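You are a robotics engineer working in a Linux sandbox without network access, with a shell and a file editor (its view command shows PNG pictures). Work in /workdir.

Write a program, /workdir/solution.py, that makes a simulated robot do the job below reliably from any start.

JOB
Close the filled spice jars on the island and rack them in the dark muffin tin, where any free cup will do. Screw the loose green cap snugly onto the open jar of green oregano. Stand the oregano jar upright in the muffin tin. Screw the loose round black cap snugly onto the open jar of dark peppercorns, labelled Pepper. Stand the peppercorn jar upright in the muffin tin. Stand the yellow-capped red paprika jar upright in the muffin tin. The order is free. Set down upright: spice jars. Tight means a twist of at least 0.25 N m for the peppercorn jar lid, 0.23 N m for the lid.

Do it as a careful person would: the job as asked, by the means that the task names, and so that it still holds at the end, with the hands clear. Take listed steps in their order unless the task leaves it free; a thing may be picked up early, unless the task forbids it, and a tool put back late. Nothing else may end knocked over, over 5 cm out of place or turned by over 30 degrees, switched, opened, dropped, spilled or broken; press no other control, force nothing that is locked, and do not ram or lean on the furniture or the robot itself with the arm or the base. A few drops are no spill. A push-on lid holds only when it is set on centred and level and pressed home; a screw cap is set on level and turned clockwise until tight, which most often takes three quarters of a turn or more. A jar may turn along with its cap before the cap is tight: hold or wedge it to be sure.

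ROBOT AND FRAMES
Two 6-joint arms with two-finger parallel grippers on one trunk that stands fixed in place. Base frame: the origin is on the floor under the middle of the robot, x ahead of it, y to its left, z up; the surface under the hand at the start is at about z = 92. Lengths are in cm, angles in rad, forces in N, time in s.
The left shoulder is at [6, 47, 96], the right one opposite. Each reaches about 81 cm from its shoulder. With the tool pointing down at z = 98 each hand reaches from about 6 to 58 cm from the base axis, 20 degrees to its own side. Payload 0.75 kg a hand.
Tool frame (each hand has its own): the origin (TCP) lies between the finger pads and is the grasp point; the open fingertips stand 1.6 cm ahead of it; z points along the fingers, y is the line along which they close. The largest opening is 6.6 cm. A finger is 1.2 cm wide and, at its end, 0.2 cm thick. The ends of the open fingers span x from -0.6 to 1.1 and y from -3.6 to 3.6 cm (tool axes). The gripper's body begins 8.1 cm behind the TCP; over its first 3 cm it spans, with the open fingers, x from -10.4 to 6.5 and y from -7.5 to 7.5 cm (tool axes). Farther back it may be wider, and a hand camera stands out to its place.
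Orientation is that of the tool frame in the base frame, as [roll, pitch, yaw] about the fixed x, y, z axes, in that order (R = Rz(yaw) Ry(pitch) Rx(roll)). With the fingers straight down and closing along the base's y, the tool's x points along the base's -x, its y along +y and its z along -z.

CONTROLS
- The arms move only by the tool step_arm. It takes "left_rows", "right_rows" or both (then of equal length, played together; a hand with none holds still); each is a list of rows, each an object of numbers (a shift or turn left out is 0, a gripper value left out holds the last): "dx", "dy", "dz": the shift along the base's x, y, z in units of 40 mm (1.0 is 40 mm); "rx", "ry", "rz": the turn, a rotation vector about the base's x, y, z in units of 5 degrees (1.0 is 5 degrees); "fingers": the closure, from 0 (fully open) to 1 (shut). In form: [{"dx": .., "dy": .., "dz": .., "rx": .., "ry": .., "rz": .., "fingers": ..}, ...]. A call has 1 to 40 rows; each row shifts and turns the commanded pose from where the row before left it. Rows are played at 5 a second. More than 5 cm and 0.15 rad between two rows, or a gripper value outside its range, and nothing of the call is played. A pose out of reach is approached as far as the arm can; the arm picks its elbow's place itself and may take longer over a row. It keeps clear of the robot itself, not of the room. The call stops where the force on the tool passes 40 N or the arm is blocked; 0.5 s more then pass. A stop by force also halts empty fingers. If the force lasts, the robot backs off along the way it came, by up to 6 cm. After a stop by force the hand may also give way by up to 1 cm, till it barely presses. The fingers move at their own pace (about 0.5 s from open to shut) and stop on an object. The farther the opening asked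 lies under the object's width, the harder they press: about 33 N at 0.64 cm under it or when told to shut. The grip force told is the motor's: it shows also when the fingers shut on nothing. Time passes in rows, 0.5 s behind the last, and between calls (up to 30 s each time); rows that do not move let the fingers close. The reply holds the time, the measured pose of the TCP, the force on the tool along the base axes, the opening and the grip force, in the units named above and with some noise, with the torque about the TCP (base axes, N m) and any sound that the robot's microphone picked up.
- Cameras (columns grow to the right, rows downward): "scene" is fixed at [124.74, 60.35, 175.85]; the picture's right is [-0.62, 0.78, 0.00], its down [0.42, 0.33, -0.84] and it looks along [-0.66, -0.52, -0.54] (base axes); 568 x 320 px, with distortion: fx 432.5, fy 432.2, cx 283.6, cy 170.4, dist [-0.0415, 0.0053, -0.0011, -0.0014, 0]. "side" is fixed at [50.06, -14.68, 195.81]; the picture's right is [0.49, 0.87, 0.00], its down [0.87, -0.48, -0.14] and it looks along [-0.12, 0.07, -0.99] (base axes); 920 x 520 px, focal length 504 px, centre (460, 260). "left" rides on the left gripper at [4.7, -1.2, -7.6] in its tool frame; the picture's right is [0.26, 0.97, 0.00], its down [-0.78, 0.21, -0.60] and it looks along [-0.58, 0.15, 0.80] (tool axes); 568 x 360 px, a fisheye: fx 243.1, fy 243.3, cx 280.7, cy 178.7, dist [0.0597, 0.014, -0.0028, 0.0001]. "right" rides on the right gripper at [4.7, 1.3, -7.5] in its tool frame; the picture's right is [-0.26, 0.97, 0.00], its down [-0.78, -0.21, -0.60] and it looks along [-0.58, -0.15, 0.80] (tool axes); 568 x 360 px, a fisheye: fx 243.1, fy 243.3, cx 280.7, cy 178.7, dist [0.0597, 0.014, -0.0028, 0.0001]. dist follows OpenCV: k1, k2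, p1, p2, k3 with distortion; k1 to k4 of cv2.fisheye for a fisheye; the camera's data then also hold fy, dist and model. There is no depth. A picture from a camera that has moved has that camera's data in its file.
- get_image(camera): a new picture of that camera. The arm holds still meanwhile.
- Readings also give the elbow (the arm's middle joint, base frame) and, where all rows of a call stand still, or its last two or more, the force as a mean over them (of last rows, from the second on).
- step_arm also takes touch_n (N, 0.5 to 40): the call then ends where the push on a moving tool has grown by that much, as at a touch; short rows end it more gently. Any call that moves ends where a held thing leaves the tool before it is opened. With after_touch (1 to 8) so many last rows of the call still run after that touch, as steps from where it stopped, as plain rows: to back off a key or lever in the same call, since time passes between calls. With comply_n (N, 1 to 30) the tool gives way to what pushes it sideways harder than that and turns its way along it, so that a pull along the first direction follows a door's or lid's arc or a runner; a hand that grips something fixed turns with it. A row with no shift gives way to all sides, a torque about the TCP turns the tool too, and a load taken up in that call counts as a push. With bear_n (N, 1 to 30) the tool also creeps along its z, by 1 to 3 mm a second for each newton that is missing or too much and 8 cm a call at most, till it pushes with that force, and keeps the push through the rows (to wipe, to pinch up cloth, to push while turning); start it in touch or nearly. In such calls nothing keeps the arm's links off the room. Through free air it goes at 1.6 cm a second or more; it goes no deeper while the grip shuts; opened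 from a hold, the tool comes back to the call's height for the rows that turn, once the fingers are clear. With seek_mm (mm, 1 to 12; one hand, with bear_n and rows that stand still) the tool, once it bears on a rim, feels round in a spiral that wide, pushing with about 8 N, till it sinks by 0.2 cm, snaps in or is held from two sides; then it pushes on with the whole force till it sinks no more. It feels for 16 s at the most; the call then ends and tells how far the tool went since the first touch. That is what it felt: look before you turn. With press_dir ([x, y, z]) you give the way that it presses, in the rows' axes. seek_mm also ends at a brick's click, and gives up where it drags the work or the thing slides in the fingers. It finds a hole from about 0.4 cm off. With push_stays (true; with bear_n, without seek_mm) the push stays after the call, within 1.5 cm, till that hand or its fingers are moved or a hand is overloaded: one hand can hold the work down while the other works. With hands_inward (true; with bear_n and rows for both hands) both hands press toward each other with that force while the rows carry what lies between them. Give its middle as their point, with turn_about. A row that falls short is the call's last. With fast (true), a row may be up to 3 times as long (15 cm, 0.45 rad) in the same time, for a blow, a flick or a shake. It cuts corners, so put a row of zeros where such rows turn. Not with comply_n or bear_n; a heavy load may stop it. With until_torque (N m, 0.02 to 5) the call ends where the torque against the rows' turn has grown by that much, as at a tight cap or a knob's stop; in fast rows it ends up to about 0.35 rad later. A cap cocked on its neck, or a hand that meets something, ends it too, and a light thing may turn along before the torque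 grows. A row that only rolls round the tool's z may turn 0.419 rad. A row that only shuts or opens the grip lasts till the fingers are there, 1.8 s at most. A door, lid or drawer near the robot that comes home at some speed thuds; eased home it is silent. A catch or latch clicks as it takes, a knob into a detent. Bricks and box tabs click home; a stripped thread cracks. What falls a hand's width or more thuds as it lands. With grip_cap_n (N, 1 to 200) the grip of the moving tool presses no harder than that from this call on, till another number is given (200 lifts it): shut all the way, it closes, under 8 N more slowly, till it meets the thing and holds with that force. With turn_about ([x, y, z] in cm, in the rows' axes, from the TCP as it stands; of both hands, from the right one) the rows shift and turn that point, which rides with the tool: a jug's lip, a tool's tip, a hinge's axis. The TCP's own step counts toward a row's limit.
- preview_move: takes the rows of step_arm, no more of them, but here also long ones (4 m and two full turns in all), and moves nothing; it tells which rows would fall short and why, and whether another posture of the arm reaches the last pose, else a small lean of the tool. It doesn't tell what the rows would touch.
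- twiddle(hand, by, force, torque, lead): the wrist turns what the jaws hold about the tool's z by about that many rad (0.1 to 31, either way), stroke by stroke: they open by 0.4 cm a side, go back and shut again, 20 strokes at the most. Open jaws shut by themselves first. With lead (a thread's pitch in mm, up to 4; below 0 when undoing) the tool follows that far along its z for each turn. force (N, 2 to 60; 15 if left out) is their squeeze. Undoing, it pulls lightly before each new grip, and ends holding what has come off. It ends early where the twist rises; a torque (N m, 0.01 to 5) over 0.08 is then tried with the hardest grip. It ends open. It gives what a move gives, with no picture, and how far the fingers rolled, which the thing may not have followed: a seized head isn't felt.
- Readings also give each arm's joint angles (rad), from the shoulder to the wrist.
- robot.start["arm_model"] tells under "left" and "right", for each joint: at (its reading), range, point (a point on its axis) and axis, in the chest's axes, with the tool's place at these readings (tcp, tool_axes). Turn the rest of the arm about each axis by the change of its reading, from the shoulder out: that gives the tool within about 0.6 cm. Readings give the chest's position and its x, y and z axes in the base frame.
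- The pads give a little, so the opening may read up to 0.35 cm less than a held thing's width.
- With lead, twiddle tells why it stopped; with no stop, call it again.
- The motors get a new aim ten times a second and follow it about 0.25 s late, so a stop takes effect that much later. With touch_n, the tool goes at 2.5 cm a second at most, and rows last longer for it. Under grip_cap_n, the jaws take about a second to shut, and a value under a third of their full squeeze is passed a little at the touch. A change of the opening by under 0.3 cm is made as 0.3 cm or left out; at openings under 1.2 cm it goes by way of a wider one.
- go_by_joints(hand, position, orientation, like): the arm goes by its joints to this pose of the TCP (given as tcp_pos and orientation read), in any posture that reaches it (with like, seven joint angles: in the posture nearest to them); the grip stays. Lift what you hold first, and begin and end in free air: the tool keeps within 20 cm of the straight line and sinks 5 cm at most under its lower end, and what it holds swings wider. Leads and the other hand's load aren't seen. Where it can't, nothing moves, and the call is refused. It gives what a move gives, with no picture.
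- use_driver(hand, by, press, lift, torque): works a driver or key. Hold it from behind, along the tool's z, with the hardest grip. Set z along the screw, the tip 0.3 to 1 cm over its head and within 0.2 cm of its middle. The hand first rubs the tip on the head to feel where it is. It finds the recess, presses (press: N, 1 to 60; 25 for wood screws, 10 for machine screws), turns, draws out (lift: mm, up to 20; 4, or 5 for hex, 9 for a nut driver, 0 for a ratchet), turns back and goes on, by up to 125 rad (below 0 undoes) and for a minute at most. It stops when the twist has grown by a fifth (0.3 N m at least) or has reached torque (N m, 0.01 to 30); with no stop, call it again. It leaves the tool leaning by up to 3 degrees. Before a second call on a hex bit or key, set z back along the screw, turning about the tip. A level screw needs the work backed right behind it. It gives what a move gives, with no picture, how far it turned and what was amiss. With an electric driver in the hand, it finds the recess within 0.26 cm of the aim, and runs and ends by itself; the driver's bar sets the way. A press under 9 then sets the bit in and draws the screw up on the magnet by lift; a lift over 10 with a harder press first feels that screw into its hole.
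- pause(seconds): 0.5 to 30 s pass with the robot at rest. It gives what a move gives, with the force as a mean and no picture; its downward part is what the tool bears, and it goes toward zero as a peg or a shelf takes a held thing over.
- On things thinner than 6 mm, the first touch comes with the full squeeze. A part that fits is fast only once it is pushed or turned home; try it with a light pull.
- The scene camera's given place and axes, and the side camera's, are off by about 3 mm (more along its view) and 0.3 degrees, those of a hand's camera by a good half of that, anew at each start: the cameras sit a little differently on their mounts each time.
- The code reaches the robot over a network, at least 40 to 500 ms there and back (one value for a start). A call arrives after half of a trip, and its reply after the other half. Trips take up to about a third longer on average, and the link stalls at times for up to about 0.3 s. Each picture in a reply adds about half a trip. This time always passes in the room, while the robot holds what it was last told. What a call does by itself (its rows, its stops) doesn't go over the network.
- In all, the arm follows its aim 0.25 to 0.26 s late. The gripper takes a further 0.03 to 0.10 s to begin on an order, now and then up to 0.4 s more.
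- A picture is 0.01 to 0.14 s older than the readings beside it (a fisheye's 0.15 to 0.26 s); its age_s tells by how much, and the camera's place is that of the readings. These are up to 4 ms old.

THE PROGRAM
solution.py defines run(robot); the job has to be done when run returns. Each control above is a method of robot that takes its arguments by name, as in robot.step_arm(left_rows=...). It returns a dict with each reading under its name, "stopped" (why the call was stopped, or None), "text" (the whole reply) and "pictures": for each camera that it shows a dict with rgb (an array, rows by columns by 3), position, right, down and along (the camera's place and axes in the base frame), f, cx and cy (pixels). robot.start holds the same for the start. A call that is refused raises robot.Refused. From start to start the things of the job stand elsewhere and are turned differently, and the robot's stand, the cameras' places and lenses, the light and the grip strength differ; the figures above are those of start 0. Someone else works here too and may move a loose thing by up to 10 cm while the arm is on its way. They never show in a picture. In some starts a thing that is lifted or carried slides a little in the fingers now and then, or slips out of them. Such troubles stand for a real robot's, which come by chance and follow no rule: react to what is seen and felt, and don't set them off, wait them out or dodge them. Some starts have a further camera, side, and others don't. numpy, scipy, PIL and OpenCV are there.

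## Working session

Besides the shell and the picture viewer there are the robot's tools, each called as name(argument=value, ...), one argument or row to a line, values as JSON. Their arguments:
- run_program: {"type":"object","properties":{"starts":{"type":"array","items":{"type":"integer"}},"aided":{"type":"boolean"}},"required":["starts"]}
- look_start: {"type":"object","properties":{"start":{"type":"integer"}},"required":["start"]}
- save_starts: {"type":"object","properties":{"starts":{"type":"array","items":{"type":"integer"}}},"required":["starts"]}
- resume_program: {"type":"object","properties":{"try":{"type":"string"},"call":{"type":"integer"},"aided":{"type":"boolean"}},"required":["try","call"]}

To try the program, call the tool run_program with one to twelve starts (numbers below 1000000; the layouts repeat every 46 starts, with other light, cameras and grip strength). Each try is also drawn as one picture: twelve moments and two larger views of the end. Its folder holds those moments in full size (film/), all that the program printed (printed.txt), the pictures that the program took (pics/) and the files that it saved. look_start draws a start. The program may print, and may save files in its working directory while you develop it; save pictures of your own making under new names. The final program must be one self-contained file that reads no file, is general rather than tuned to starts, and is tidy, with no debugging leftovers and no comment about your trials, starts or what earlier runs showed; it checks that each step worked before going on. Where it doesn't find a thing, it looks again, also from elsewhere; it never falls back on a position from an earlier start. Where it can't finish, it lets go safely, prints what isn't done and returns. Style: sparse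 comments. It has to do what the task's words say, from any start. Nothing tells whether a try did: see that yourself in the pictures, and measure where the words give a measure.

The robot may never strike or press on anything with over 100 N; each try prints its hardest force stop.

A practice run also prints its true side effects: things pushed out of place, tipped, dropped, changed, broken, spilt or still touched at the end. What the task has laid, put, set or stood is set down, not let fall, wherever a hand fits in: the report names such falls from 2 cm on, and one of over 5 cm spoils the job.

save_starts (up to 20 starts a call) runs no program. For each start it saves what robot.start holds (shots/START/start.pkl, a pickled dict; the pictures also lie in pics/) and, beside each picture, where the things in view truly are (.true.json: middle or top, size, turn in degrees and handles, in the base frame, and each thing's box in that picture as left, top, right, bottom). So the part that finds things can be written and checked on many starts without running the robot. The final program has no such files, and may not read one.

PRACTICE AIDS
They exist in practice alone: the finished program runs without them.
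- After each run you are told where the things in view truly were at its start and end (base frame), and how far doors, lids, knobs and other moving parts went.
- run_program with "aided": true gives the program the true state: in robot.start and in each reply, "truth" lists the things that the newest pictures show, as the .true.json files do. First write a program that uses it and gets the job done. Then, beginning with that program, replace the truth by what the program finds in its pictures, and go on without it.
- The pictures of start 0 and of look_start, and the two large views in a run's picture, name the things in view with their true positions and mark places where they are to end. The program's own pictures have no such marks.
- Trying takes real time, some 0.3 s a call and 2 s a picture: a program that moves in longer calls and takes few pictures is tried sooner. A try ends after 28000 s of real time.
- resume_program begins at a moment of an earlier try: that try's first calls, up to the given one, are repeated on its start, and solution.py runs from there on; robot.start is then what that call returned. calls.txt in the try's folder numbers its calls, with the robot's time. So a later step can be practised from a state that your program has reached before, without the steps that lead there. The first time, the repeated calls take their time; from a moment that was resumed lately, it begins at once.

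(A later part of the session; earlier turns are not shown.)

```bash
cd /workdir/dev/src; cat 9_job.py
```

```text
# ---------------------------------------------------------------- the job

SNUG = .52  # N m as the wrist reads it, with about 0.1 of its own friction
SNUG_ENOUGH = .42, .39, .37  # stroke by stroke, where the jar turns in the steadying hand before that
STEPS, SETBACKS = 50, 15
BORE = 1.8  # inner radius of a cap


class Replan(Exception):
    """A thing has turned up too far from its former place for the chosen grip to be trusted."""


class Job:
    def __init__(self, robot):
        self.link = Link(robot)
        self.arms = [Arm(self.link, name) for name in ("left", "right")]
        self.world = World(self.arms)
        self.eyes = Eyes(self.link, self.world)
        self.planner = Planner(self.world)

    def check(self, arm, stopped=None):
        if arm.load and arm.opening() < 2 * arm.load.thing.radius - 1.2:
            thing = arm.load.thing
            thing.xy, arm.load = arm.load.placed()[0][:2], None
            raise Moved(f"the {thing.name} slipped out of the {arm.name} hand")
        if stopped and arm.joints()[2] > .95:  # a stretched arm reads its own friction as a large force
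            raise Trouble(f"the {arm.name} arm was stopped: {stopped}")

    def travel(self, arm, pose, target=None):
        for _ in range(3):
            stopped = arm.follow(self.world.route(arm, arm.solve(*pose), target))
            self.check(arm, stopped)
            if norm(arm.pose()[0] - pose[0]) < (1.5 if stopped else 3.5):
                return
        raise Trouble(f"the {arm.name} arm does not get through")

    def rest(self, arm):
        if norm(arm.pose()[0] - arm.rest()[0]) > 4:
            self.travel(arm, arm.rest())
        if abs(arm.joints()[3]) > np.pi / 2:
            arm.untwist()

    def approach(self, grip, thing):
        """Comes up to the thing, looking again at each stage, and ends with the open pads around it."""
        arm, near, planned = grip.arm, near_look(thing), thing.xy
        self.travel(arm, grip.facing(thing.grip_point(), 15), thing)
        view = self.eyes.look(arm)
        self.eyes.locate(view, thing)
        self.eyes.check_others(view, thing)
        for _ in range(3):
            if norm(thing.xy - planned) > 2.2:
                raise Replan
            self.travel(arm, grip.pose(thing.grip_point(), near), thing)
            if self.eyes.locate(self.eyes.look(arm), thing) < 1:
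                break
        else:
            raise Moved(f"the {thing.name} cannot be made out")
        arm.settle(*grip.pose(thing.grip_point(), .55 * near), within=.3)
        if self.eyes.locate(self.eyes.look(arm), thing) > 1:
            raise Moved(f"the {thing.name} is not where it was")
        thing.touched = True
        self.check(arm, arm.move(*grip.pose(thing.grip_point()), step=1))
        arm.settle(*grip.pose(thing.grip_point()))

    def grasp(self, arm, thing):
        if abs(arm.fingers(1) - (2 * thing.radius - .15)) > .6:
            raise Moved(f"the {arm.name} hand missed the {thing.name}")

    def pick(self, grip, thing):
        arm = grip.arm
        self.approach(grip, thing)
        height = arm.pose()[0][2]
        self.grasp(arm, thing)
        p, R = arm.pose()
        crept = .55 * (p[2] - height) * UP  # the hand creeps as it shuts, partly with the thing
        foot = thing.foot() + crept - R[:, 1] * ((thing.grip_point() - p) @ R[:, 1])
        arm.load = Load(thing, grip, foot, (p, R))
        if isinstance(thing, Jar):
            view = self.eyes.picture(arm.name)
            found, fit = fit_shape(view, thing.shape, foot, thing.axes, np.eye(3), (.75, .75, .45))
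            arm.load = Load(thing, grip, found if fit > .25 else foot, (p, R))
            self.eyes.note_jar(view, arm.load)
        thing.fallen = None

    def watch(self, arm, view=None):
        """Looks at the held thing. Returns how far it has moved in the fingers."""
        self.check(arm)
        measure = self.eyes.track_jar if isinstance(arm.load.thing, Jar) else self.eyes.track_cap
        return measure(view or self.eyes.picture(arm.name), arm.load)

    def over_tin(self, load):
        return self.world.tin.distance(load.placed()[0]) < load.thing.radius + .3

    def lift(self, arm):
        """Lifts the held thing clear of what is under it. Tells whether it still sits well in the fingers."""
        load = arm.load
        for _ in range(3):
            rise = (TIN_TOP if self.over_tin(load) else TABLE) + HOVER - load.corners()[:, 2].min()
            if rise < .8:
                break
            p, R = arm.pose()
            self.check(arm, arm.move(*arm.drawn_in(p + (rise + .3) * UP, R), step=.7))
            self.watch(arm)
        return load.secure()

    def look_past_load(self, arm):
        view = self.eyes.look(arm)
        self.check(arm)
        return view

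    def upright(self, grip, foot):
        """The pose that stands the held thing on that point."""
        load, R = grip.arm.load, grip.pose(foot)[1]
        R = rot(np.cross(R @ load.axis, UP)) @ R
        return foot - R @ load.foot, R

    def haul(self, grip, foot, anyhow):
        """Carries the held thing in short stretches, with a look at it after each. Gives up if it slides far."""
        arm, load = grip.arm, grip.arm.load
        for _ in range(8):
            if not (anyhow or self.over_tin(load) or load.secure()):
                return False
            if self.lift(arm) or anyhow or self.over_tin(load):
                path = self.world.route(arm, arm.solve(*self.upright(grip, foot)))[1:]
                while path:
                    gap = self.world.tin.distance(load.placed()[0])
                    if 2 < gap < 17:
                        self.eyes.check_tin()
                    n = 2 if gap < 9 else 4
                    self.check(arm, arm.follow(halved([arm.joints()] + path[:n])))
                    path = path[n:]
                    if self.watch(arm) > .4:
                        break
                else:
                    return True
        raise Trouble(f"the {load.thing.name} keeps sliding in the fingers")

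    def lower(self, arm, p, R):
        """Lowers the tool to p, and a little farther, till its load bears on something."""
        lowest = p[2] - 1 - arm.load.slid()
        if arm.pose()[0][2] > p[2] + 1.2:
            self.check(arm, arm.move(p + .7 * UP, R, step=.6))
        for _ in range(12):
            z = arm.pose()[0][2]
            arm.move(at(p, z - .7), R, step=.35)
            self.check(arm)
            if z - arm.pose()[0][2] < .2 or arm.force()[2] > 22 or arm.pose()[0][2] < lowest:
                return

    def withdraw(self, arm, back):
        """Lets go and draws the hand back along its fingers."""
        arm.relax()
        if arm.opening() > 1.5:
            arm.fingers(0)
        arm.load = None
        p, R = arm.pose()
        arm.move(*arm.drawn_in(p - back * R[:, 2] + .5 * UP, R), step=1.2)
        if arm.opening() < OPEN - .3:
            arm.fingers(0)

    def set_down(self, grip, xy, cup=None):
        arm, thing, floor = grip.arm, grip.arm.load.thing, TABLE if cup is None else CUP_FLOOR
        self.lower(arm, *self.upright(grip, at(xy, floor)))
        if isinstance(thing, Jar):
            view = self.eyes.picture(arm.name)
            self.watch(arm, view)
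            foot, axes = arm.load.placed()
            caught = self.over_tin(arm.load) and foot[2] > floor + 1.6
            if arm.load.seen and (caught or axes[2, 2] < np.cos(14 * DEG)) and arm.load.balks < 3:
                arm.load.balks += 1
                raise Trouble(f"the {thing.name} does not go down")
            thing.cup, thing.label = cup, Pattern(view, thing.radius, (3, 7.6), at(foot, floor), np.eye(3))
        thing.xy, thing.base = arm.load.placed()[0][:2], floor
        self.withdraw(arm, near_look(thing))

    def sink(self, grip, xy):
        """Lowers the held jar into a cup, and tells whether it went in without catching."""
        arm = grip.arm
        arm.settle(*self.upright(grip, at(xy, TIN_TOP + HOVER / 2)), within=.25, tries=4)
        for height in (2.1, 1):
            self.check(arm, arm.move(*self.upright(grip, at(xy, CUP_FLOOR + height)), step=.4))
            if self.watch(arm) > .5:
                foot = arm.load.placed()[0]
                return norm(foot - at(xy, CUP_FLOOR)) < 1.2
        return True

    def rack(self, grip, cup):
        arm, jar = grip.arm, grip.arm.load.thing
        for _ in range(4):
            if not self.haul(grip, self.world.tin.place(CUPS[cup]) + HOVER * UP, False) or not arm.load.seen:
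                break
            self.eyes.check_tin()
            self.eyes.refine_tin(self.look_past_load(arm))
            xy = self.world.tin.place(CUPS[cup])[:2]
            if self.sink(grip, xy):
                self.set_down(grip, xy, cup)
                return self.eyes.check_racked(self.eyes.look(arm), jar)
        self.put_down(arm)

    def carry(self, plan):
        arm = plan.take.arm
        self.pick(plan.take, plan.thing)
        if plan.cup is not None:
            self.rack(plan.give, plan.cup)
        elif self.haul(plan.give, at(plan.xy, TABLE + HOVER), False):
            self.set_down(plan.give, plan.xy)
        else:
            self.put_down(arm)

    def draw(self, grip, xy):
        """Moves a fallen jar as it lies, just clear of the counter."""
        arm, jar = grip.arm, grip.jar
        self.approach(grip, jar)
        self.grasp(arm, jar)
        (p, R), shift = arm.pose(), at(xy - jar.xy, 0)
        way = (p, R), arm.drawn_in(p + .1 * shift + UP, R), (p + shift + UP, R)
        self.check(arm, arm.follow(arm.through(way, 1)))
        arm.move(p + shift - .2 * UP, R, step=.3)
        jar.xy = jar.xy + (arm.pose()[0] - p)[:2]
        self.withdraw(arm, 7)

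    def find_mouth(self, grip, jar):
        """Looks into the jar from straight above, past the held cap."""
        arm = grip.arm
        for _ in range(3):
            R = grip.pose(jar.foot())[1]
            self.travel(arm, arm.drawn_in(jar.foot() + (jar.height + 6.5) * UP - R @ [3, -1.2 * arm.side, 0], R))
            view = self.look_past_load(arm)
            self.watch(arm, view)
            if not arm.load.secure():
                raise Trouble(f"the {jar.cap.name} has slid in the fingers")
            foot, fit = fit_shape(view.without([arm.load]), jar.mouth, jar.foot())
            shift = norm(foot[:2] - jar.xy)
            if fit < .25:
                shift = self.eyes.locate(view, jar) + 1
            else:
                jar.xy = foot[:2]
            if self.planner.seat_cost(arm, jar, jar.xy, -1) == np.inf:
                break
            if shift < 1:
                return
        raise Moved(f"the {jar.name} is not where it was")

    def seat(self, grip, jar, aside, deeper):
        """Hooks the tilted cap over the near side of the neck and levels it. Tells whether it sank in."""
        arm, out = grip.arm, at(unit(jar.xy - grip.arm.shoulder[:2]), 0)
        mouth = jar.foot() + jar.height * UP + aside * np.cross(UP, out)
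        depth = jar.height + jar.cap.height - jar.closed_height - .3

        def pose(across, height, tilt):
            turn = rot(np.cross(out, UP) * tilt * DEG)
            R, low_edge = turn @ self.upright(grip, mouth)[1], mouth + (across - BORE) * out + height * UP
            return low_edge + BORE * turn @ out - R @ arm.load.foot, R

        arm.move(*pose(-2.2, 1.9, 22))
        arm.move(*pose(-1.4, 1.1, 22), step=.3)
        arm.move(*pose(-.75, .45 - deeper, 22), step=.3)
        jar.offered = jar.touched = True
        hook = (.35, -.65, 22), (.3, -.68, 12), (.2, -.8, 0)
        arm.follow(arm.through([arm.pose(), *(pose(across, z - deeper, tilt) for across, z, tilt in hook)], .2))
        self.lower(arm, *pose(0, -depth, 0))
        seated = arm.load.placed()[0][2] < mouth[2] - depth + .5
        arm.relax()
        if not seated:
            self.check(arm, arm.move(*pose(0, 2, 0), step=.7))
        return seated

    def cap(self, arm, jar):
        """Sets the loose cap on the jar's neck and gives it a first half turn."""
        grip = Grip(arm, DOWN, SEAT_TURN)
        self.pick(self.planner.cap_grip(arm, jar.cap), jar.cap)
        if not self.lift(arm):
            return self.put_down(arm)
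        for aside, deeper in ((0, 0), (0, .25), (.2, .15), (-.2, .15), (0, .45)):
            self.find_mouth(grip, jar)
            if self.seat(grip, jar, aside, deeper):
                break
        else:
            raise Trouble(f"the {jar.cap.name} does not go onto the {jar.name}")
        arm.roll(FIRST_TURN, 7.5 * DEG, bear_n=3, until_torque=.2)
        jar.xy = arm.load.placed()[0][:2]
        jar.wear_cap(jar.closed_height + .2)
        self.withdraw(arm, 6)

    def tighten(self, arm, jar):
        holder = self.world.other(arm)
        self.approach(steadying(holder), jar)
        self.grasp(holder, jar)
        holder.relax()
        self.twist(arm, jar)
        self.withdraw(arm, 7)
        self.rest(arm)
        self.withdraw(holder, 8)

    def twist(self, arm, jar):
        """Turns the cap clockwise, stroke by stroke, till the wrist feels it snug."""
        holder, grip = self.world.other(arm), self.planner.twist_grip(arm, jar.xy)
        self.travel(arm, grip.pose(jar.foot() + jar.height * UP, 6), jar)
        foot, fit = fit_shape(self.eyes.look(arm), jar.top, jar.foot(), reach=1.2)
        if fit < .25:
            raise Moved(f"the {jar.cap.name} is not on the {jar.name}")
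        offset = foot[:2] - holder.pose()[0][:2]
        R = replace(grip, turn=grip.turn + STROKE / 2).pose(foot)[1]
        arm.settle(foot + (jar.height + 2.5) * UP, R, within=.25, tries=3)
        width = holder.opening()
        for stroke in range(10):
            if holder.opening() < width - .35:
                raise Moved(f"the {jar.name} is working out of the {holder.name} hand")
            top = max(jar.closed_height, jar.height - .1 * stroke) + .4
            arm.settle(at(holder.pose()[0][:2] + offset, jar.base + top) - .1 * R[:, 0], R)
            self.grasp(arm, jar.cap)
            if arm.roll(STROKE, 5 * DEG, bear_n=3, until_torque=.3):
                if self.snug(arm, holder) > SNUG_ENOUGH[min(jar.strains, 2)]:
                    jar.tight, jar.xy = True, holder.pose()[0][:2] + offset
                    return jar.wear_cap(jar.closed_height)
                jar.strains += 1
            arm.relax()
            arm.fingers(.1)
        raise Trouble(f"the {jar.cap.name} does not come tight")

    def snug(self, arm, holder):
        """Turns on in small steps till the cap is snug or the jar gives way. Returns the highest twist that lasted."""
        width, twists, best = holder.opening(), [0], 0
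        for _ in range(12):
            arm.roll(2 * DEG, DEG)
            twists = [twists[-1], arm.read("moment")[2]]
            best = max(best, min(np.mean(twists), min(twists) + .06))
            if best > SNUG or holder.opening() < width - .15:
                break
        return best

    def put_down(self, arm):
        """Sets what the hand holds on the counter: where it is, if there is room, or else on the nearest bare place."""
        load, (p, R) = arm.load, arm.pose()
        load.thing.xy = xy = load.placed()[0][:2]
        grip = Grip(arm, load.pitch, wrap(np.arctan2(-R[0, 1], R[1, 1]) - arm.heading(xy)))
        if not self.planner.has_room(load.thing, xy) or R[2] @ load.axis < .7:
            places = [(0, xy, None) for xy in self.planner.spots(load.thing, 2)]
            plan = self.planner.transfer(load.thing, places, [(0, grip)], False)
            if plan:
                grip, xy = plan.give, plan.xy
                self.haul(grip, at(xy, TABLE + HOVER), True)
        self.set_down(grip, xy)

    def clear_hands(self):
        for arm in sorted(self.arms, key=lambda arm: -arm.pose()[0][2]):
            if arm.load:
                arm.relax()
                self.put_down(arm)
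            elif arm.pose()[0][2] < TABLE + 17 or arm.opening() < OPEN - .3:
                self.withdraw(arm, 7)
            self.rest(arm)

    def step(self):
        action, *args = self.planner.next_step()
        with contextlib.suppress(Replan):
            getattr(self, action)(*args)
        for arm in self.arms:
            self.rest(arm)

    def undone(self):
        left = [f"the {jar.cap.name} is not tight on the {jar.name}" for jar in self.world.jars if not jar.tight]
        return left + [f"the {jar.name} is not seen standing in the tin" for jar in self.world.jars if not jar.confirmed]

    def work(self):
        setbacks, unsure = 0, False
        for _ in range(STEPS):
            if setbacks >= SETBACKS or not (unsure or self.undone()):
                return
            try:
                if self.world.counter is None:
                    self.eyes.survey(setbacks)
                elif unsure:
                    self.clear_hands()
                    self.eyes.search(setbacks)
                unsure = False
                if self.undone():
                    self.step()
            except Trouble as why:
                print(f"Setback: {why}.")
                setbacks, unsure = setbacks + (3 if isinstance(why, Stuck) else 1), True

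    def let_go(self):
        for _ in range(3 if self.world.counter else 0):
            try:
                return self.clear_hands()
            except Trouble as why:
                print(f"While letting go: {why}.")


def run(robot):
    job = Job(robot)
    try:
        job.work()
    finally:
        job.let_go()
        print("Not done: " + "; ".join(job.undone()) + "." if job.undone() else "All three jars are closed and racked.")
```

```bash
cd /workdir/dev/src; cat 5_things.py 6_world.py
```

```text
# ---------------------------------------------------------------- jars and caps

CAP_RADIUS = 1.95
# Mixes of log RGB that are low on a thing of that colour and high around it.
CHANNELS = {"green": (1.2, -1.2, 0), "yellow": (0, -1, 1), "olive": (1.5, -2.5, 1), "red": (-1, 1, 0),
            "grey": (.33, .34, .33), "dark": (.14, .14, .14)}


@dataclass(frozen=True)
class Ring:
    """A level, round edge: all of it, its near half, or the half that looks the upper or the lower one."""
    channel: str
    radius: float
    height: float
    half: str
    lighter: int = 1  # outside or inside
    tube: float = 0  # radius of its cross-section

    def edge(self, eye):
        out, flip = circle(36), 1 if self.half == "near" or eye[2] > self.height else -1
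        out = out[flip * {"all": 0, "upper": -1}.get(self.half, 1) * (out @ eye - self.radius) >= 0]
        points, tangents = out * self.radius + self.height * UP, np.cross(UP, out)
        lighter = flip * self.lighter * unit(np.cross(tangents, eye - points))
        return points + self.tube * lighter, tangents, lighter


@dataclass(frozen=True)
class Flanks:
    """The two sides of a cylinder."""
    channel: str
    radius: float
    low: float
    high: float

    def edge(self, eye):
        gap = norm(eye[:2])
        heights = np.arange(self.low, self.high, .35 / np.clip(2 * gap / norm(eye), .1, 1))[:99 * (gap > 1.5 * self.radius)]
        angles = np.arctan2(eye[1], eye[0]) + np.array([-1, 1]) * np.arccos(min(1, self.radius / gap))
        out = np.repeat(np.c_[np.cos(angles), np.sin(angles), 0 * angles], len(heights), 0)
        return out * self.radius + np.tile(heights, 2)[:, None] * UP, UP + 0 * out, out


class Pattern:
    """The edges that a view shows on the near side of a jar, such as the print on its label."""
    channel = "grey"

    def __init__(self, view, radius, heights, foot, axes):
        eye = (view.pos - foot) @ axes
        angles = np.arctan2(eye[1], eye[0]) + np.arange(-.85, .85, .04 / radius)
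        out = np.c_[np.cos(angles), np.sin(angles), 0 * angles]
        points = radius * out + np.arange(*heights, .04)[:, None, None] * UP
        uv = view.project(foot + points @ axes.T)
        patch = cv2.GaussianBlur(sample(view.grey, uv), (0, 0), 1.5)
        rise, sweep = np.gradient(patch)
        strength = np.hypot(rise, sweep) * cv2.erode(view.sees(uv).astype(np.uint8), np.ones((7, 7)))
        rows, columns = np.nonzero((strength == ndimage.maximum_filter(strength, 3)) & (strength > .06))
        keep = np.argsort(-strength[rows, columns])[:100]
        rows, columns = rows[keep], columns[keep]
        lighter = unit(rise[rows, columns, None] * UP + sweep[rows, columns, None] * np.cross(UP, out[columns]))
        self.edges = points[rows, columns], np.cross(out[columns], lighter), lighter

    def edge(self, eye):
        return self.edges


def cap_shape(colour, low, high):
    radius = 1.94 if colour == "dark" else 1.87
    return (Ring(colour, radius, high - .08, "upper"), Ring(colour, radius, low, "near"),
            Flanks(colour, radius, low + .2, high - .2))


def spice_shape(colour):
    """Label, foot and sides of a short jar that is filled with a coloured spice."""
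    return (Ring(colour, 2.15, 5.78, "near"), Ring("grey", 2.15, 5.78, "near"), Ring(colour, 2.05, .1, "near"),
            Flanks(colour, 2.1, 5.8, 7.4), Flanks("grey", 2.15, 5.8, 7.4))


@dataclass(eq=False)
class Thing:
    name: str
    radius: float
    height: float
    grip_height: float
    marks: tuple  # colours along its axis: (colour, height)
    top: tuple  # edges
    body: tuple = ()
    xy: np.ndarray = None
    base: float = TABLE
    touched: bool = False
    fallen: float = None  # where its top points if it lies on its side; xy is then under its grip point

    @property
    def shape(self):
        sides = () if self.fallen is None else (Flanks(self.body[0].channel, self.radius - .05, .3, 5.6),)
        return self.body + self.top + sides

    @property
    def axes(self):
        return np.eye(3) if self.fallen is None else aim(self.fallen, 0)

    def foot(self, xy=None):
        under = at(self.xy if xy is None else xy, self.base)
        return under if self.fallen is None else under + self.radius * UP - self.grip_height * self.axes[:, 2]

    def grip_point(self, xy=None):
        return self.foot(xy) + self.grip_height * self.axes[:, 2]

    def patches(self):
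        """Its colours and where they show, from its foot. On a fallen jar that is above the axis."""
        lift = 0 if self.fallen is None else .8
        return [(colour, height * self.axes[:, 2] + lift * UP) for colour, height in self.marks]

    def hull(self):
        ring = 1.1 * self.radius * circle(8)
        return np.vstack([ring, ring + self.height * UP])

    def corners(self):
        return self.foot() + self.hull() @ self.axes.T

    def posts(self):
        """Upright cylinders that cover it, as x, y, radius and top."""
        if self.fallen is None:
            return [(*self.xy, self.radius, self.base + self.height)]
        middles = self.foot() + np.linspace(1.2, self.height - 1.2, 5)[:, None] * self.axes[:, 2]
        return [(x, y, self.radius, z + self.radius) for x, y, z in middles]


@dataclass(eq=False)
class Jar(Thing):
    cap: Thing = None
    closed_height: float = 0
    mouth: tuple = ()  # its edges as seen from straight above
    offered: bool = False  # its cap has been brought to its neck
    capped: bool = False
    tight: bool = False
    strains: int = 0  # strokes that met resistance without coming tight
    cup: int = None
    confirmed: bool = False  # it has been seen standing in its cup
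    label: Pattern = None  # as it looked when it was set down

    def __post_init__(self):
        self.when_open = self.height, self.top, self.marks

    @property
    def racked(self):
        return self.cup is not None

    def wear_cap(self, height):
        colour = self.cap.top[0].channel
        self.capped, self.height, self.marks = True, height, ((colour, height - .7),)
        top, rim, sides = cap_shape(colour, height - self.cap.height, height)
        self.top = (top, sides) if colour == "dark" else (top, rim, sides)

    def lose_cap(self):
        self.capped, (self.height, self.top, self.marks) = False, self.when_open


def make_things():
    green = Thing("green cap", CAP_RADIUS, 1.8, 1.95, (("green", 1.2),), cap_shape("green", 0, 1.8))
    black = Thing("black cap", CAP_RADIUS, 2.2, 2.15, (("dark", 1.4),), cap_shape("dark", 0, 2.2))
    paprika = Jar("paprika jar", 2.15, 10.3, 5.4, (("yellow", 9.7), ("warm", 7)), cap_shape("yellow", 8.45, 10.3),
                  spice_shape("red"), capped=True, tight=True)
    oregano = Jar("oregano jar", 2.15, 10.0, 5.4, (("olive", 5), ("olive", 6.2)),
                  (Flanks("grey", 1.72, 8.6, 9.8), Ring("grey", 1.42, 10, "all", -1)), spice_shape("olive"),
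                  cap=green, closed_height=10.35, mouth=(Ring("olive", 1.33, 8.1, "all"), Ring("grey", 1.33, 8.1, "all")))
    collar, gap = Ring("dark", 1.8, 10.05, "all", 1, .14), Ring("dark", 1.8, 10.05, "all", -1, .14)
    peppercorns = (Flanks("grey", 2.3, 3, 8.6), Flanks("dark", 1.98, 3, 7.4), Ring("dark", 2, 7.4, "upper"),
                   Ring("dark", 2, .45, "near"), Ring("grey", 2.3, 6.8, "near"), replace(collar, half="lower"))
    pepper = Jar("peppercorn jar", 2.3, 12.3, 6.0, (("dark", 6.5), ("dark", 7.3)), (collar, gap), peppercorns,
                 cap=black, closed_height=12.7, mouth=(collar, replace(gap, half="upper"), Ring("dark", 2.05, 7.5, "near")))
    return [paprika, oregano, pepper], [green, black]


def ramp(x, low, high):
    return np.clip((x - low) / (high - low), 0, 1)


def classify(view, counter_points, covering):
    """Soft colour classes of a picture, judged against the counter's own colour there."""
    uv = view.project(counter_points)
    seen = view.without(covering).sees(uv)
    if seen.sum() >= 40:
        near = np.argsort(norm(counter_points[seen] - view.pos))[:max(200, seen.sum() // 2)]
        shades = sample(view.log, uv[seen][near])
        view.camera.counter_shade = np.median(shades[shades[:, 1] >= np.median(shades[:, 1])], 0)
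    if view.camera.counter_shade is None:
        return
    rel = cv2.GaussianBlur(view.log, (0, 0), .6) - view.camera.counter_shade
    u, v, light = rel[..., 0] - rel[..., 1], rel[..., 2] - rel[..., 1], rel[..., 1]
    green, red = ramp(-u, .18, .33), ramp(u, .27, .45)
    yellow = ramp(-v, .4, .7) * ramp(u, .03, .1) * ramp(light, -.85, -.55)
    olive = ramp(-v, .1, .28) * ramp(-u, 0, .06) * (1 - green)
    dark = np.maximum(ramp(-light, .6, 1), ramp(-light, .35, .6) * ramp(v, .07, .14))  # a black cap shines grey
    view.colours = {"green": green, "yellow": yellow, "warm": np.maximum(red, yellow), "olive": olive,
                    "dark": dark * (1 - red) * (1 - green) * (1 - olive),
                    "counter": ramp(light, -.6, -.35) * ramp(-abs(u), -.1, -.06) * ramp(-abs(v), -.3, -.2)}


def vote(views, thing, grid, tin, others):
    """For each cell, how well the views show the thing's colours there."""
    total, weight = 0, 0
    for view in views:
        if view.colours is None:
            continue
        for colour, offset in thing.patches():
            points = grid.plane(0) + thing.foot((0, 0)) + offset
            uv = view.project(points)
            seen = view.without([*others, tin] if colour == "dark" else others).sees(uv).astype(np.float32)
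            shade = sample(view.colours[colour], uv)
            across = unit(np.cross(thing.axes[:, 2], points - view.pos))
            beside = [sample(view.colours[colour], view.project(points + side * 3.3 * across)) for side in (-1, 1)]
            inner = cv2.GaussianBlur(shade, (0, 0), .6 / grid.cell)
            w = cv2.erode(seen, np.ones((3, 3))) * np.minimum(1, 60 / norm(points - view.pos))
            total, weight = total + w * inner * (1 - beside[0]) * (1 - beside[1]), weight + w
    return total / (weight + .3)


def shows(view, thing, foot):
    """How well the view shows the thing's colours at that place, or None if it cannot tell."""
    colours, offsets = zip(*thing.patches())
    uv = view.project(foot + np.array(offsets)[:, None] + .6 * circle(6))
    if view.colours is None or view.sees(uv).mean() < .7:
        return None
    return float(np.mean([sample(view.colours[colour], part) for colour, part in zip(colours, uv)]))


def fit_shape(view, shape, foot, axes=np.eye(3), ways=np.eye(3)[:2], reach=2.1):
    """Shifts the shape along the ways onto the picture's edges. Returns its foot and the fit from 0 to 1."""
    pixel = norm(foot - view.pos) / view.focal[0]
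    for span, step, blur in ((reach, .15, round(max(1.2, .1 / pixel), 1)), (.15, .05, 1), (.045, .015, 1)):
        lines = [step * np.arange(-n, n + 1) for n in np.round(np.ones(len(ways)) * span / step)]
        shifts = np.array(list(itertools.product(*lines))) @ ways
        total, count, whole = 0, 0, 0
        for part in shape:
            if (part.channel, blur) not in view.fields:
                image = view.log @ np.array(CHANNELS[part.channel], np.float32)
                view.fields[part.channel, blur] = slopes(image, blur, .05 / blur)
            points, tangents, lighter = (v @ axes.T for v in part.edge((view.pos - foot) @ axes))
            if len(points):
                normal = view.outline(foot + points, tangents, lighter)[1]
                uv = view.project(foot + points + shifts[:, None])
                seen = view.sees(uv)
                total += ((sample(view.fields[part.channel, blur], uv) * normal).sum(2) * seen).sum(1)
                count, whole = count + seen.sum(1), whole + len(points)
        scores = total / np.sqrt((count + 1) * np.maximum(count, max(.7 * whole, 1)))
        foot = foot + shifts[scores.argmax()]
    return foot, float(scores.max())


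# ---------------------------------------------------------------- free space

OPEN = 6.6
BULGES = np.vstack([[0, 0]] + [radius * circle(8)[:, :2] for radius in (7, 3.5, 12)])


def box(xs, ys, zs):
    return np.array(list(itertools.product(xs, ys, zs)), float)


FINGER = np.vstack([box((-.15 - .25 * d, .9 + .28 * d), (0, .2 + .46 * d), (1.6 - d,)) for d in np.arange(0, 6.6, 1.3)]
                   + [box((-2.5, 2.7), (3.3,), (-7,))])
BODY = np.vstack([box((-2, 2), np.linspace(-7.6, 7.6, 7), (-7.8, -10.5)), box((4.3, 6.3), (-2.3, 2.3), (-7.6, -9.8)),
                  *[box((x,), (-2.1, 2.1), (z,)) for x, z in ((-10.2, -9.7), (-11.3, -12), (-6.3, -11.4), (-7.5, -14.2))]])


class Load:
    """A thing with its foot here, gripped in this pose. Its foot and axis are kept in the tool frame."""

    def __init__(self, thing, grip, foot, pose):
        self.thing, self.arm, self.pitch = thing, grip.arm, grip.pitch
        self.shape, self.fit, self.seen, self.balks = thing.shape, 0, True, 0
        self.sighted = None  # the foot as the hand's camera has it
        self.put(foot, thing.axes[:, 2], pose)
        self.as_taken = self.foot, self.axis

    def put(self, foot, axis, pose=None):
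        p, R = pose or self.arm.pose()
        self.foot, self.axis = (foot - p) @ R, axis @ R

    def slid(self):
        return norm(self.foot - self.as_taken[0])

    def secure(self):
        return self.slid() < max(self.thing.height / 6, .9)

    def placed(self, as_taken=False):
        """Its foot and its axes in the base frame."""
        (p, R), (foot, axis) = self.arm.pose(), self.as_taken if as_taken else (self.foot, self.axis)
        ahead = unit(np.cross([0, 1, 0], axis))
        return p + R @ foot, R @ np.column_stack([ahead, np.cross(axis, ahead), axis])

    def corners(self):
        foot, axes = self.placed()
        return foot + self.thing.hull() @ axes.T


def arm_points(arm, q, opening=OPEN, load=None):
    """Points that cover the hand, the forearm and the load, each with a level and an upright radius."""
    elbow, wrist, p, R = arm.chain(q)
    finger = FINGER + [0, opening / 2, 0]
    hand = p + np.vstack([finger, finger * [1, -1, 1], BODY]) @ R.T
    tube = np.vstack([np.linspace(p - 11.5 * R[:, 2], wrist, 4), np.linspace(wrist, elbow, 9)[1:]])
    parts = [np.c_[hand, np.zeros((len(hand), 2))], np.c_[tube, np.full((len(tube), 2), 3.3)]]
    if load:
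        axis = p + np.linspace(load.foot, load.foot + load.axis * load.thing.height, 3) @ R.T
        parts.append(np.c_[axis, np.tile([1, norm((R @ load.axis)[:2])], (3, 1)) * load.thing.radius])
    return np.vstack(parts)


class Counter:
    """The counter top as the views show it: how much room there is at each place, and what else stands on it."""

    def __init__(self, views, tin, things=()):
        self.grid = grid = Grid((12, -90), (100, 90), 1)
        points = grid.plane(TABLE)
        gap = tin.distance(points)
        total, weight, known = 0, 0, gap < 4
        for view in views:
            if view.colours:
                uv, ray = view.project(points), view.pos - points
                seen = view.without([tin, *things]).sees(uv)
                w = seen * unit(ray)[..., 2] ** 2 * np.minimum(1, 60 / norm(ray))
                total, weight = total + w * sample(view.colours["counter"], uv), weight + w
        for thing in things:
            known |= norm(grid.xy - thing.xy) < 6
        bare = ndimage.binary_opening(known | (total > .55 * weight) & (weight > .05), iterations=2)
        labels = ndimage.label(bare)[0]
        bare = labels == grid.lookup(labels, tin.xy)
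        top = cv2.fillConvexPoly(np.zeros(bare.shape, np.uint8), cv2.convexHull(cv2.findNonZero(bare.astype(np.uint8))), 1)
        self.inside = ndimage.distance_transform_edt(top)
        foreign = ndimage.binary_opening(~bare & (self.inside > 4) & (weight > .3), iterations=3)
        self.foreign = ndimage.distance_transform_edt(~foreign) if foreign.any() else np.full(bare.shape, 99.)
        self.room = ndimage.distance_transform_edt(ndimage.binary_closing(bare, iterations=2))
        self.points = points[bare & ~known][::3]


class World:
    """What is known of the scene, and the room that it leaves the arms."""

    def __init__(self, arms):
        self.arms, self.tin, self.counter = arms, None, None
        self.jars, self.caps = make_things()

    def loads(self):
        return [arm.load for arm in self.arms if arm.load]

    def loose(self):
        """The things that belong on the counter for now."""
        held = [load.thing for load in self.loads()]
        things = [jar for jar in self.jars if not jar.racked] + [jar.cap for jar in self.jars if not jar.capped]
        return [thing for thing in things if thing not in held]

    def standing(self):
        return [thing for thing in self.loose() if thing.xy is not None] + [jar for jar in self.jars if jar.racked]

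    def move_tin(self, tin):
        self.tin = tin
        for jar in self.jars:
            if jar.racked:
                jar.xy = tin.place(CUPS[jar.cup])[:2]

    def other(self, arm):
        return self.arms[arm is self.arms[0]]

    def posts(self, skip=(), target=None):
        """The standing things as rows of x, y, radius and top; the open fingers may come closer to their target."""
        posts = [(x, y, radius - .8 * (thing is target), top)
                 for thing in self.standing() if thing not in skip for x, y, radius, top in thing.posts()]
        return np.array(posts).reshape(-1, 4)

    def gaps(self, points, posts):
        """The level and the upright gap from each point to the counter, the tin, foreign things and each post."""
        level = np.column_stack([np.full(len(points), -9.), self.tin.distance(points),
                                 self.counter.grid.lookup(self.counter.foreign, points) + 1,
                                 distance.cdist(points[:, :2], posts[:, :2]) - posts[:, 2]])
        tops = np.r_[TABLE - 1.2, TIN_TOP - .8, TABLE + 14, posts[:, 3]]
        return level - points[:, 3:4], points[:, 2:3] - points[:, 4:] - tops

    def clearance(self, points, posts):
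        return np.maximum(*self.gaps(points, posts)).min()

    def ways(self, arm, start, goal, posts, load=None, bulges=BULGES):
        """Ways between two sets of joint angles, with their costs. A load is kept low; an empty hand rises."""
        opening, low = 2 * load.thing.radius if load else OPEN, load is not None
        ends = [self.clearance(arm_points(arm, q, opening, load), posts) - .3 for q in (start, goal)]
        for bulge in bulges:
            poses = arm.arc(start, goal, bulge, 1.6 if low else 3)
            poses[1:-1] = [arm.drawn_in(*pose) for pose in poses[1:-1]]
            p = np.array([point for point, _ in poses])
            run = np.r_[0, np.cumsum(norm(np.diff(p[:, :2], axis=0)))]
            margins = np.minimum(1.8, np.minimum(ends[0] + .2 * run, ends[1] + .2 * (run[-1] - run)))
            z = p[:, 2].copy()
            for k in range(1, len(p) - 1):
                level, upright = self.gaps(arm_points(arm, arm.solve(*poses[k]), opening, load), posts)
                least = p[k, 2] + margins[k] + .8 - upright[level < margins[k]].min()
                z[k] = max(least, min(p[0, 2], p[-1, 2]) if low else TABLE + 16 if run[-1] > 25 else p[k, 2])
            z = np.max(z - 1.3 * abs(run - run[:, None]), axis=1)
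            lifted = [arm.drawn_in(at(point, height), R) for (point, R), height in zip(poses, z)]
            poses = poses[:1] + lifted[int(z[0] < p[0, 2] + .5):len(z) - int(z[-1] < p[-1, 2] + .5)] + poses[-1:]
            path = arm.through(poses, 1.6 if low else 3)
            smooth = all(arm.allows(q, .12) for q in path[1:]) and abs(np.diff(path, axis=0))[1:].max(initial=0) < .6
            if smooth or not low:
                over_tin = ramp(-self.tin.distance(p), -2, 0)
                off_counter = ramp(-self.counter.grid.lookup(self.counter.inside, p), -4, 0)
                risk = np.mean(.5 * (z - z.min()) + 4 * over_tin + 12 * off_counter) if low else 0
                rise = z.max() - max(p[0, 2], p[-1, 2]) + 100 * (not smooth)
                yield run[-1] * (1 + risk) + (8 if low else 1) * rise, rise, path

    def route(self, arm, goal, target=None):
        """The best free way to these joint angles."""
        other = self.other(arm)
        theirs = arm_points(other, other.joints(), other.opening(), other.load)
        posts = np.vstack([self.posts(target=target), np.c_[theirs[:, [0, 1, 3]], theirs[:, 2] + theirs[:, 4]]])
        best = None
        for way in self.ways(arm, arm.joints(), goal, posts, arm.load):
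            best = min(best or way, way, key=lambda way: way[0])
            if not arm.load and best[1] < 1:
                break
        if best is None:
            raise Trouble(f"no free way for the {arm.name} arm")
        return best[2]
```

```bash
cd /workdir/dev/src; cat 7_plan.py
```

```text
# ---------------------------------------------------------------- planning

PAD = np.array([.25, 0, 0])  # where a held thing's axis crosses the pads, in the tool frame
STROKE = 90 * DEG
SEAT_TURN, FIRST_TURN = 145 * DEG, 190 * DEG  # how the hand is turned as it sets a cap on, and how far it then turns it
HOVER = 1.9  # of a carried thing over what is under it


class Stuck(Trouble):
    """Nothing that remains to be done can be planned."""


@dataclass(frozen=True)
class Grip:
    arm: Arm
    pitch: float
    turn: float = 0  # of the fingers' heading, from the arm's own
    higher: float = 0

    def pose(self, point, back=0.0):
        """The tool's pose with its pads on the point, or that far back from it."""
        R = aim(self.arm.heading(point) + self.turn, self.pitch)
        p = point + self.higher * UP - R @ (PAD + back * UP)
        return self.arm.drawn_in(p, R) if back else (p, R)

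    def facing(self, point, back):
        """A pose that far back from which the point is well in view."""
        p, R = replace(self, pitch=max(self.pitch, 55 * DEG)).pose(point, back)
        return p, rot(np.cross(R[:, 2], unit(point + self.higher * UP - R @ PAD - p))) @ R


@dataclass(frozen=True)
class LyingGrip:
    """A grip from above across a fallen jar, with the pitch that it has once the jar stands."""
    arm: Arm
    pitch: float
    turn: float  # about the jar's axis
    jar: Jar

    def axes(self):
        return rz(self.jar.fallen) @ rot([self.turn, 0, 0]) @ aim(0, DOWN + self.pitch)

    def shallow(self):
        """How far the pads stay short of the jar's axis, to keep the open fingertips off the counter."""
        R = self.axes()
        tips = (box((-.2, .95), (-3.5, 3.5), (1.6,)) - PAD) @ R[2]
        return max(0, (tips.min() + self.jar.radius - .35) / R[2, 2])

    def pose(self, point, back=0.0):
        R = self.axes()
        p = point - R @ (PAD + (back + self.shallow()) * UP)
        return self.arm.drawn_in(p, R) if back else (p, R)

    def facing(self, point, back):
        return Grip(self.arm, 70 * DEG).facing(point, back)


@dataclass(frozen=True)
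class Transfer:
    thing: Thing
    take: Grip
    give: Grip
    xy: np.ndarray
    cup: int
    cost: float


def steadying(arm):
    """The grip from the side that keeps a jar from turning."""
    return Grip(arm, 11 * DEG, higher=.5)


def near_look(thing):
    return 8.5 if isinstance(thing, Jar) else 5.5


class Planner:
    """Chooses hands, grips and places. A cost of infinity means that it cannot be done."""

    def __init__(self, world):
        self.world = world

    def pose_cost(self, arm, poses, skip, spare):
        cost, posts = 0, self.world.posts(skip)
        for pose in poses:
            q = arm.solve(*pose)
            if not arm.allows(q, -.08 * spare) or abs(q[3]) > min(1.05, 2 * abs(q[4]) + .05):
                return np.inf
            gap = self.world.clearance(arm_points(arm, q), posts)
            if gap < .8 + .4 * spare:
                return np.inf
            stretch = 8 * max(0, .9 - q[2]) + 20 * max(0, .72 - q[2]) + 3 * max(0, q[2] - 2.5)
            cost = max(cost, 2 * max(0, 2.4 - gap) + stretch + .7 * abs(q[3]))
        return cost

    def grip_cost(self, grip, thing, point, spare=1, skip=()):
        """Cost of holding the thing with its grip point there, of coming and going, and of lifting it from there."""
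        near, in_tin = near_look(thing), self.world.tin.distance(point) < 0
        lift = 0 if thing in self.world.caps or thing.fallen is not None else HOVER + (TIN_TOP - CUP_FLOOR) * in_tin
        poses = [grip.pose(point), grip.pose(point + lift * UP), grip.pose(point, near / 2), grip.pose(point, near)]
        if abs((poses[2][0] - poses[0][0]) @ poses[0][1][:, 1]) > .7:
            return np.inf
        return self.pose_cost(grip.arm, poses, [thing, *skip], spare) + .4 * abs(grip.turn)

    def best_grip(self, arm, pitch, thing, foot, spare=1, skip=()):
        best, point = (np.inf, None), foot + thing.grip_height * UP
        widest = 140 if pitch > 70 * DEG else 40
        for turn in sorted(np.arange(-widest, widest + 1, 20) * DEG, key=abs):
            if best[0] > .4 * abs(turn):
                grip = Grip(arm, pitch, turn)
                best = min(best, (self.grip_cost(grip, thing, point, spare, skip), grip), key=lambda pair: pair[0])
        return best

    def ways_to_take(self, thing):
        pitches = (90, 75, 60, 48, 36, 26) if isinstance(thing, Jar) else (90, 78, 66, 54)
        for arm, pitch in itertools.product(self.world.arms, pitches):
            if arm.reach(thing.xy) < 80:
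                cost, grip = self.best_grip(arm, pitch * DEG, thing, thing.foot(), 0)
                if grip:
                    yield cost + abs(pitch - (60 if isinstance(thing, Jar) else 90)) / 40, grip

    def ways_to_lift(self, jar, pitches=(14, 22, 32, 44, 56), shallowest=1.15):
        for arm, pitch, turn in itertools.product(self.world.arms, pitches, (0, -10, 10, -20, 20, -28, 28)):
            grip = LyingGrip(arm, pitch * DEG, turn * DEG, jar)
            cost = self.grip_cost(grip, jar, jar.grip_point(), 0) if grip.shallow() < shallowest else np.inf
            if cost < np.inf:
                yield cost + 3 * grip.shallow() + abs(pitch - 28) / 20, grip

    def way_cost(self, thing, take, give, xy, cup):
        """Cost of having to lift a jar over other things on its way."""
        arm, (p, R) = take.arm, take.pose(thing.grip_point())
        hover = at(xy, thing.grip_height + (TABLE if cup is None else TIN_TOP) + HOVER)
        start, goal = arm.solve(p + HOVER * UP, R), arm.solve(*give.pose(hover))
        least, load = 14, Load(thing, take, thing.foot(), (p, R))
        for _, rise, _ in self.world.ways(arm, start, goal, self.world.posts([thing]), load, BULGES[:9]):
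            least = min(least, rise)
            if least < 1:
                return 0
        return .6 * least

    def transfer(self, thing, places, takes=None, routed=True):
        """The cheapest carry to one of the places, each given as (cost, xy, cup)."""
        takes, best, routes = list(self.ways_to_take(thing)) if takes is None else takes, None, 0
        options = sorted(((a + b + (norm(xy - thing.xy) / 10 if cup is None else 0), take, xy, cup)
                          for (a, take), (b, xy, cup) in itertools.product(takes, places)), key=lambda option: option[0])
        for cost, take, xy, cup in options:
            if best and best.cost <= cost or routes > 16:
                break
            if take.arm.reach(xy) < 60 + 20 * np.cos(take.pitch):
                more, give = self.best_grip(take.arm, take.pitch, thing, at(xy, TABLE if cup is None else CUP_FLOOR))
                if give and (not best or cost + more < best.cost) and routed and isinstance(thing, Jar):
                    more, routes = more + self.way_cost(thing, take, give, xy, cup), routes + 1
                if give and (not best or cost + more < best.cost):
                    best = Transfer(thing, take, give, xy, cup, cost + more)
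        return best

    def has_room(self, thing, xy, spare=0):
        world = self.world
        good = (world.counter.grid.lookup(world.counter.room, xy) >= 3.5 + spare) & (world.tin.distance(xy) > 3 + spare)
        for post in world.posts([thing]):
            good &= norm(xy - post[:2]) > 5.5 + spare
        return good

    def spots(self, thing, cell=3):
        """Bare places on the counter for this thing."""
        xy = self.world.counter.grid.xy[::cell, ::cell].reshape(-1, 2)
        return xy[self.has_room(thing, xy, 2) & (xy[:, 0] < self.world.tin.x)]

    def free_cups(self):
        """The empty cups as places; the longer the way to them over the tin, the more they cost."""
        tin, taken = self.world.tin, [jar.cup for jar in self.world.jars]
        cups = tin.place(CUPS)[:, :2]
        over_tin = (tin.distance(cups[:, None] - np.arange(30)[:, None] * [1, 0]) < 0).sum(1)
        reach = np.min([arm.reach(cups) for arm in self.world.arms], 0)
        return [(max(0, over_tin[k] - 7) / 4, cups[k], k) for k in range(len(cups)) if k not in taken and reach[k] < 79]

    def cups_for(self, jar, later):
        """The cups that the jar can be stood in, each with its cost, which counts the later jars too, and the grip's."""
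        world, home = self.world, (jar.xy, jar.base, jar.cup)
        for cost, xy, cup in sorted(self.free_cups(), key=lambda place: place[0]):
            ease = min(self.best_grip(arm, pitch * DEG, jar, at(xy, CUP_FLOOR), 1.5, world.loose())[0]
                       for arm, pitch in itertools.product(world.arms, (60, 48, 36, 26)))
            if ease < np.inf:
                jar.xy, jar.base, jar.cup = xy, CUP_FLOOR, cup
                onward = self.outlook(later)
                jar.xy, jar.base, jar.cup = home
                yield cost + onward, ease, xy, cup

    def outlook(self, jars):
        """The cost of racking these jars."""
        least = 15 * len(jars)
        for cost, ease, _, _ in self.cups_for(jars[0], jars[1:]) if jars else ():
            least = min(least, cost + ease)
            if least < 1.5 * len(jars):
                break
        return least

    def to_tin(self, jar):
        """The next carry that brings the jar into the tin, or to where a hand can do so."""
        cups = list(self.cups_for(jar, [other for other in self.world.jars if other is not jar and not other.racked]))
        cups = [(cost - min(option[0] for option in cups), xy, cup) for cost, _, xy, cup in cups]
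        best = self.transfer(jar, cups)
        if best and best.cost < 6:
            return best
        home, takes, relays = jar.xy, list(self.ways_to_take(jar)), []
        spots = self.spots(jar, 4)
        spots = spots[norm(spots - home) > 6]
        for arm in self.world.arms:
            ease = abs(arm.reach(spots) - 55) / 10 + norm(spots - home) / 12
            for xy in spots[np.argsort(ease)[:6]]:
                jar.xy = xy
                onward = self.transfer(jar, cups, [way for way in self.ways_to_take(jar) if way[1].arm is arm])
                jar.xy = home
                if onward:
                    relays.append((onward.cost + 3, xy, None))
        relay = self.transfer(jar, relays, takes)
        return min(filter(None, (best, relay)), key=lambda plan: plan.cost, default=None)

    def twist_grip(self, arm, xy):
        """The screwing hand at mid-stroke, with its narrow side to the steadying hand."""
        return Grip(arm, DOWN, wrap(self.world.other(arm).heading(xy) - arm.heading(xy)))

    def station_cost(self, arm, jar, xy, spare):
        """Cost of closing the jar at xy with this arm from above and the other one from the side."""
        holder, middle = self.world.other(arm), self.twist_grip(arm, xy)
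        if not (26 < arm.reach(xy) < 49.2 - spare and 40 < holder.reach(xy) < 78 - spare):
            return np.inf
        hold, top = at(xy, TABLE + jar.grip_height), at(xy, TABLE + jar.closed_height + .6)
        side = [steadying(holder).pose(hold, back) for back in (0, 4, 8)]
        above = [replace(middle, turn=middle.turn + k * STROKE / 2).pose(top) for k in (-1, 0, 1)]
        cost = self.pose_cost(holder, side, [jar, jar.cap], spare)
        return cost + self.pose_cost(arm, above, [jar], spare) if cost < np.inf else cost

    def seat_cost(self, arm, jar, xy, spare):
        """Cost of capping the jar at xy with this arm, and of tightening it there or elsewhere."""
        if not 26 < arm.reach(xy) < 50.5 - spare:
            return np.inf
        top = at(xy, TABLE + jar.closed_height + .6)
        poses = [Grip(arm, DOWN, SEAT_TURN - turn).pose(top) for turn in np.linspace(0, FIRST_TURN, 5)]
        cost = self.pose_cost(arm, poses, [jar, jar.cap], spare)
        return cost + min(7, *(self.station_cost(either, jar, xy, spare) for either in self.world.arms))

    def to_close(self, jar):
        """For the next step in closing the jar: its cost, the screwing arm, and the carry that comes first, if any."""
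        best, takes = (np.inf, None, None), list(self.ways_to_take(jar))
        cost_at, toll = (self.station_cost, 4) if jar.capped else (self.seat_cost, 8)
        for arm in self.world.arms:
            fetch = 0 if jar.capped or self.cap_grip(arm, jar.cap) else 3 + max(0, arm.reach(jar.cap.xy) - 55) / 5
            best = min(best, (cost_at(arm, jar, jar.xy, 0) + fetch, arm, None), key=lambda option: option[0])
            if best[0] > toll + fetch:
                spots = sorted(self.spots(jar, 2), key=lambda xy: norm(xy - jar.xy))
                places = ((cost_at(arm, jar, xy, 1.5), xy, None) for xy in spots)
                plan = self.transfer(jar, list(itertools.islice((p for p in places if p[0] < np.inf), 40)), takes)
                if plan:
                    best = min(best, (plan.cost + toll + fetch, arm, plan), key=lambda option: option[0])
        return best

    def cap_grip(self, arm, cap):
        return self.best_grip(arm, DOWN, cap, cap.foot(), 0)[1]

    def within_reach(self, arm, cap):
        """A carry that brings the cap to where this arm can take it from above, or else nearer to there."""
        spots = sorted(self.spots(cap, 2), key=lambda xy: norm(xy - cap.xy))
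        near = (xy for xy in spots if arm.reach(xy) < 54 and self.best_grip(arm, DOWN, cap, at(xy, TABLE))[1])
        places = [(abs(arm.reach(xy) - 48) / 6, xy, None) for xy in itertools.islice(near, 15)]
        nearer = [(arm.reach(xy) / 3, xy, None) for xy in spots if arm.reach(xy) < arm.reach(cap.xy) - 4]
        return self.transfer(cap, places) or self.transfer(cap, nearer)

    def to_stand(self, jar):
        """The step that stands a fallen jar up, or else one that draws it to where that can be done."""
        home, takes = jar.xy, sorted(self.ways_to_lift(jar), key=lambda way: way[0])
        plan = self.transfer(jar, [(0, xy, None) for xy in self.spots(jar, 2)], takes[:8])
        if plan:
            return "carry", plan
        grips = [grip for _, grip in sorted(self.ways_to_lift(jar, (0, -16, -32), 1.5), key=lambda way: way[0])[:4]]
        body = np.array(jar.posts())[:, :2]
        for shift in np.vstack([length * circle(16)[:, :2] for length in (6, 10, 15)]):
            swept = body + np.linspace(.4, 1, 4)[:, None, None] * shift
            if self.has_room(jar, swept).all():
                jar.xy = home + shift
                easy = min((cost for cost, _ in self.ways_to_lift(jar)), default=np.inf) < 3
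                jar.xy = home
                for grip in grips if easy else ():
                    if all(self.grip_cost(grip, jar, jar.grip_point(home + k * shift), 0) < np.inf for k in (.3, .65, 1)):
                        return "draw", grip, home + shift
        return None

    def make_room(self, jar):
        """A carry that takes the nearest other thing away from a jar for which there is no plan."""
        others = [t for t in self.world.standing() if t is not jar and t.base == TABLE and t.fallen is None]
        for other in sorted(others, key=lambda thing: norm(thing.xy - jar.xy)):
            places = [(max(0, 25 - norm(xy - jar.xy)) / 2, xy, None) for xy in self.spots(other) if norm(xy - other.xy) > 6]
            plan = self.transfer(other, places)
            if plan:
                return plan
        return None

    def next_step(self):
        """What to do now: the name of one of the job's methods, and its arguments."""
        todo = [jar for jar in self.world.jars if not jar.racked and jar.xy is not None]
        upright = [jar for jar in todo if jar.fallen is None]
        for jar in todo:
            step = jar not in upright and self.to_stand(jar)
            if step:
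                return step
        for jar in upright:
            plan = jar.tight and self.to_tin(jar)
            if plan:
                return "carry", plan
        options = [(*self.to_close(jar), jar) for jar in upright if not jar.tight and (jar.capped or jar.cap.xy is not None)]
        for cost, arm, plan, jar in sorted(options, key=lambda option: option[0] - 4 * option[3].capped):
            if arm is None:
                continue
            if plan:
                return "carry", plan
            if jar.capped:
                return "tighten", arm, jar
            if self.cap_grip(arm, jar.cap):
                return "cap", arm, jar
            plan = self.within_reach(arm, jar.cap)
            if plan:
                return "carry", plan
        for jar in todo:
            plan = self.make_room(jar)
            if plan:
                return "carry", plan
        raise Stuck("no way was found to go on")
```

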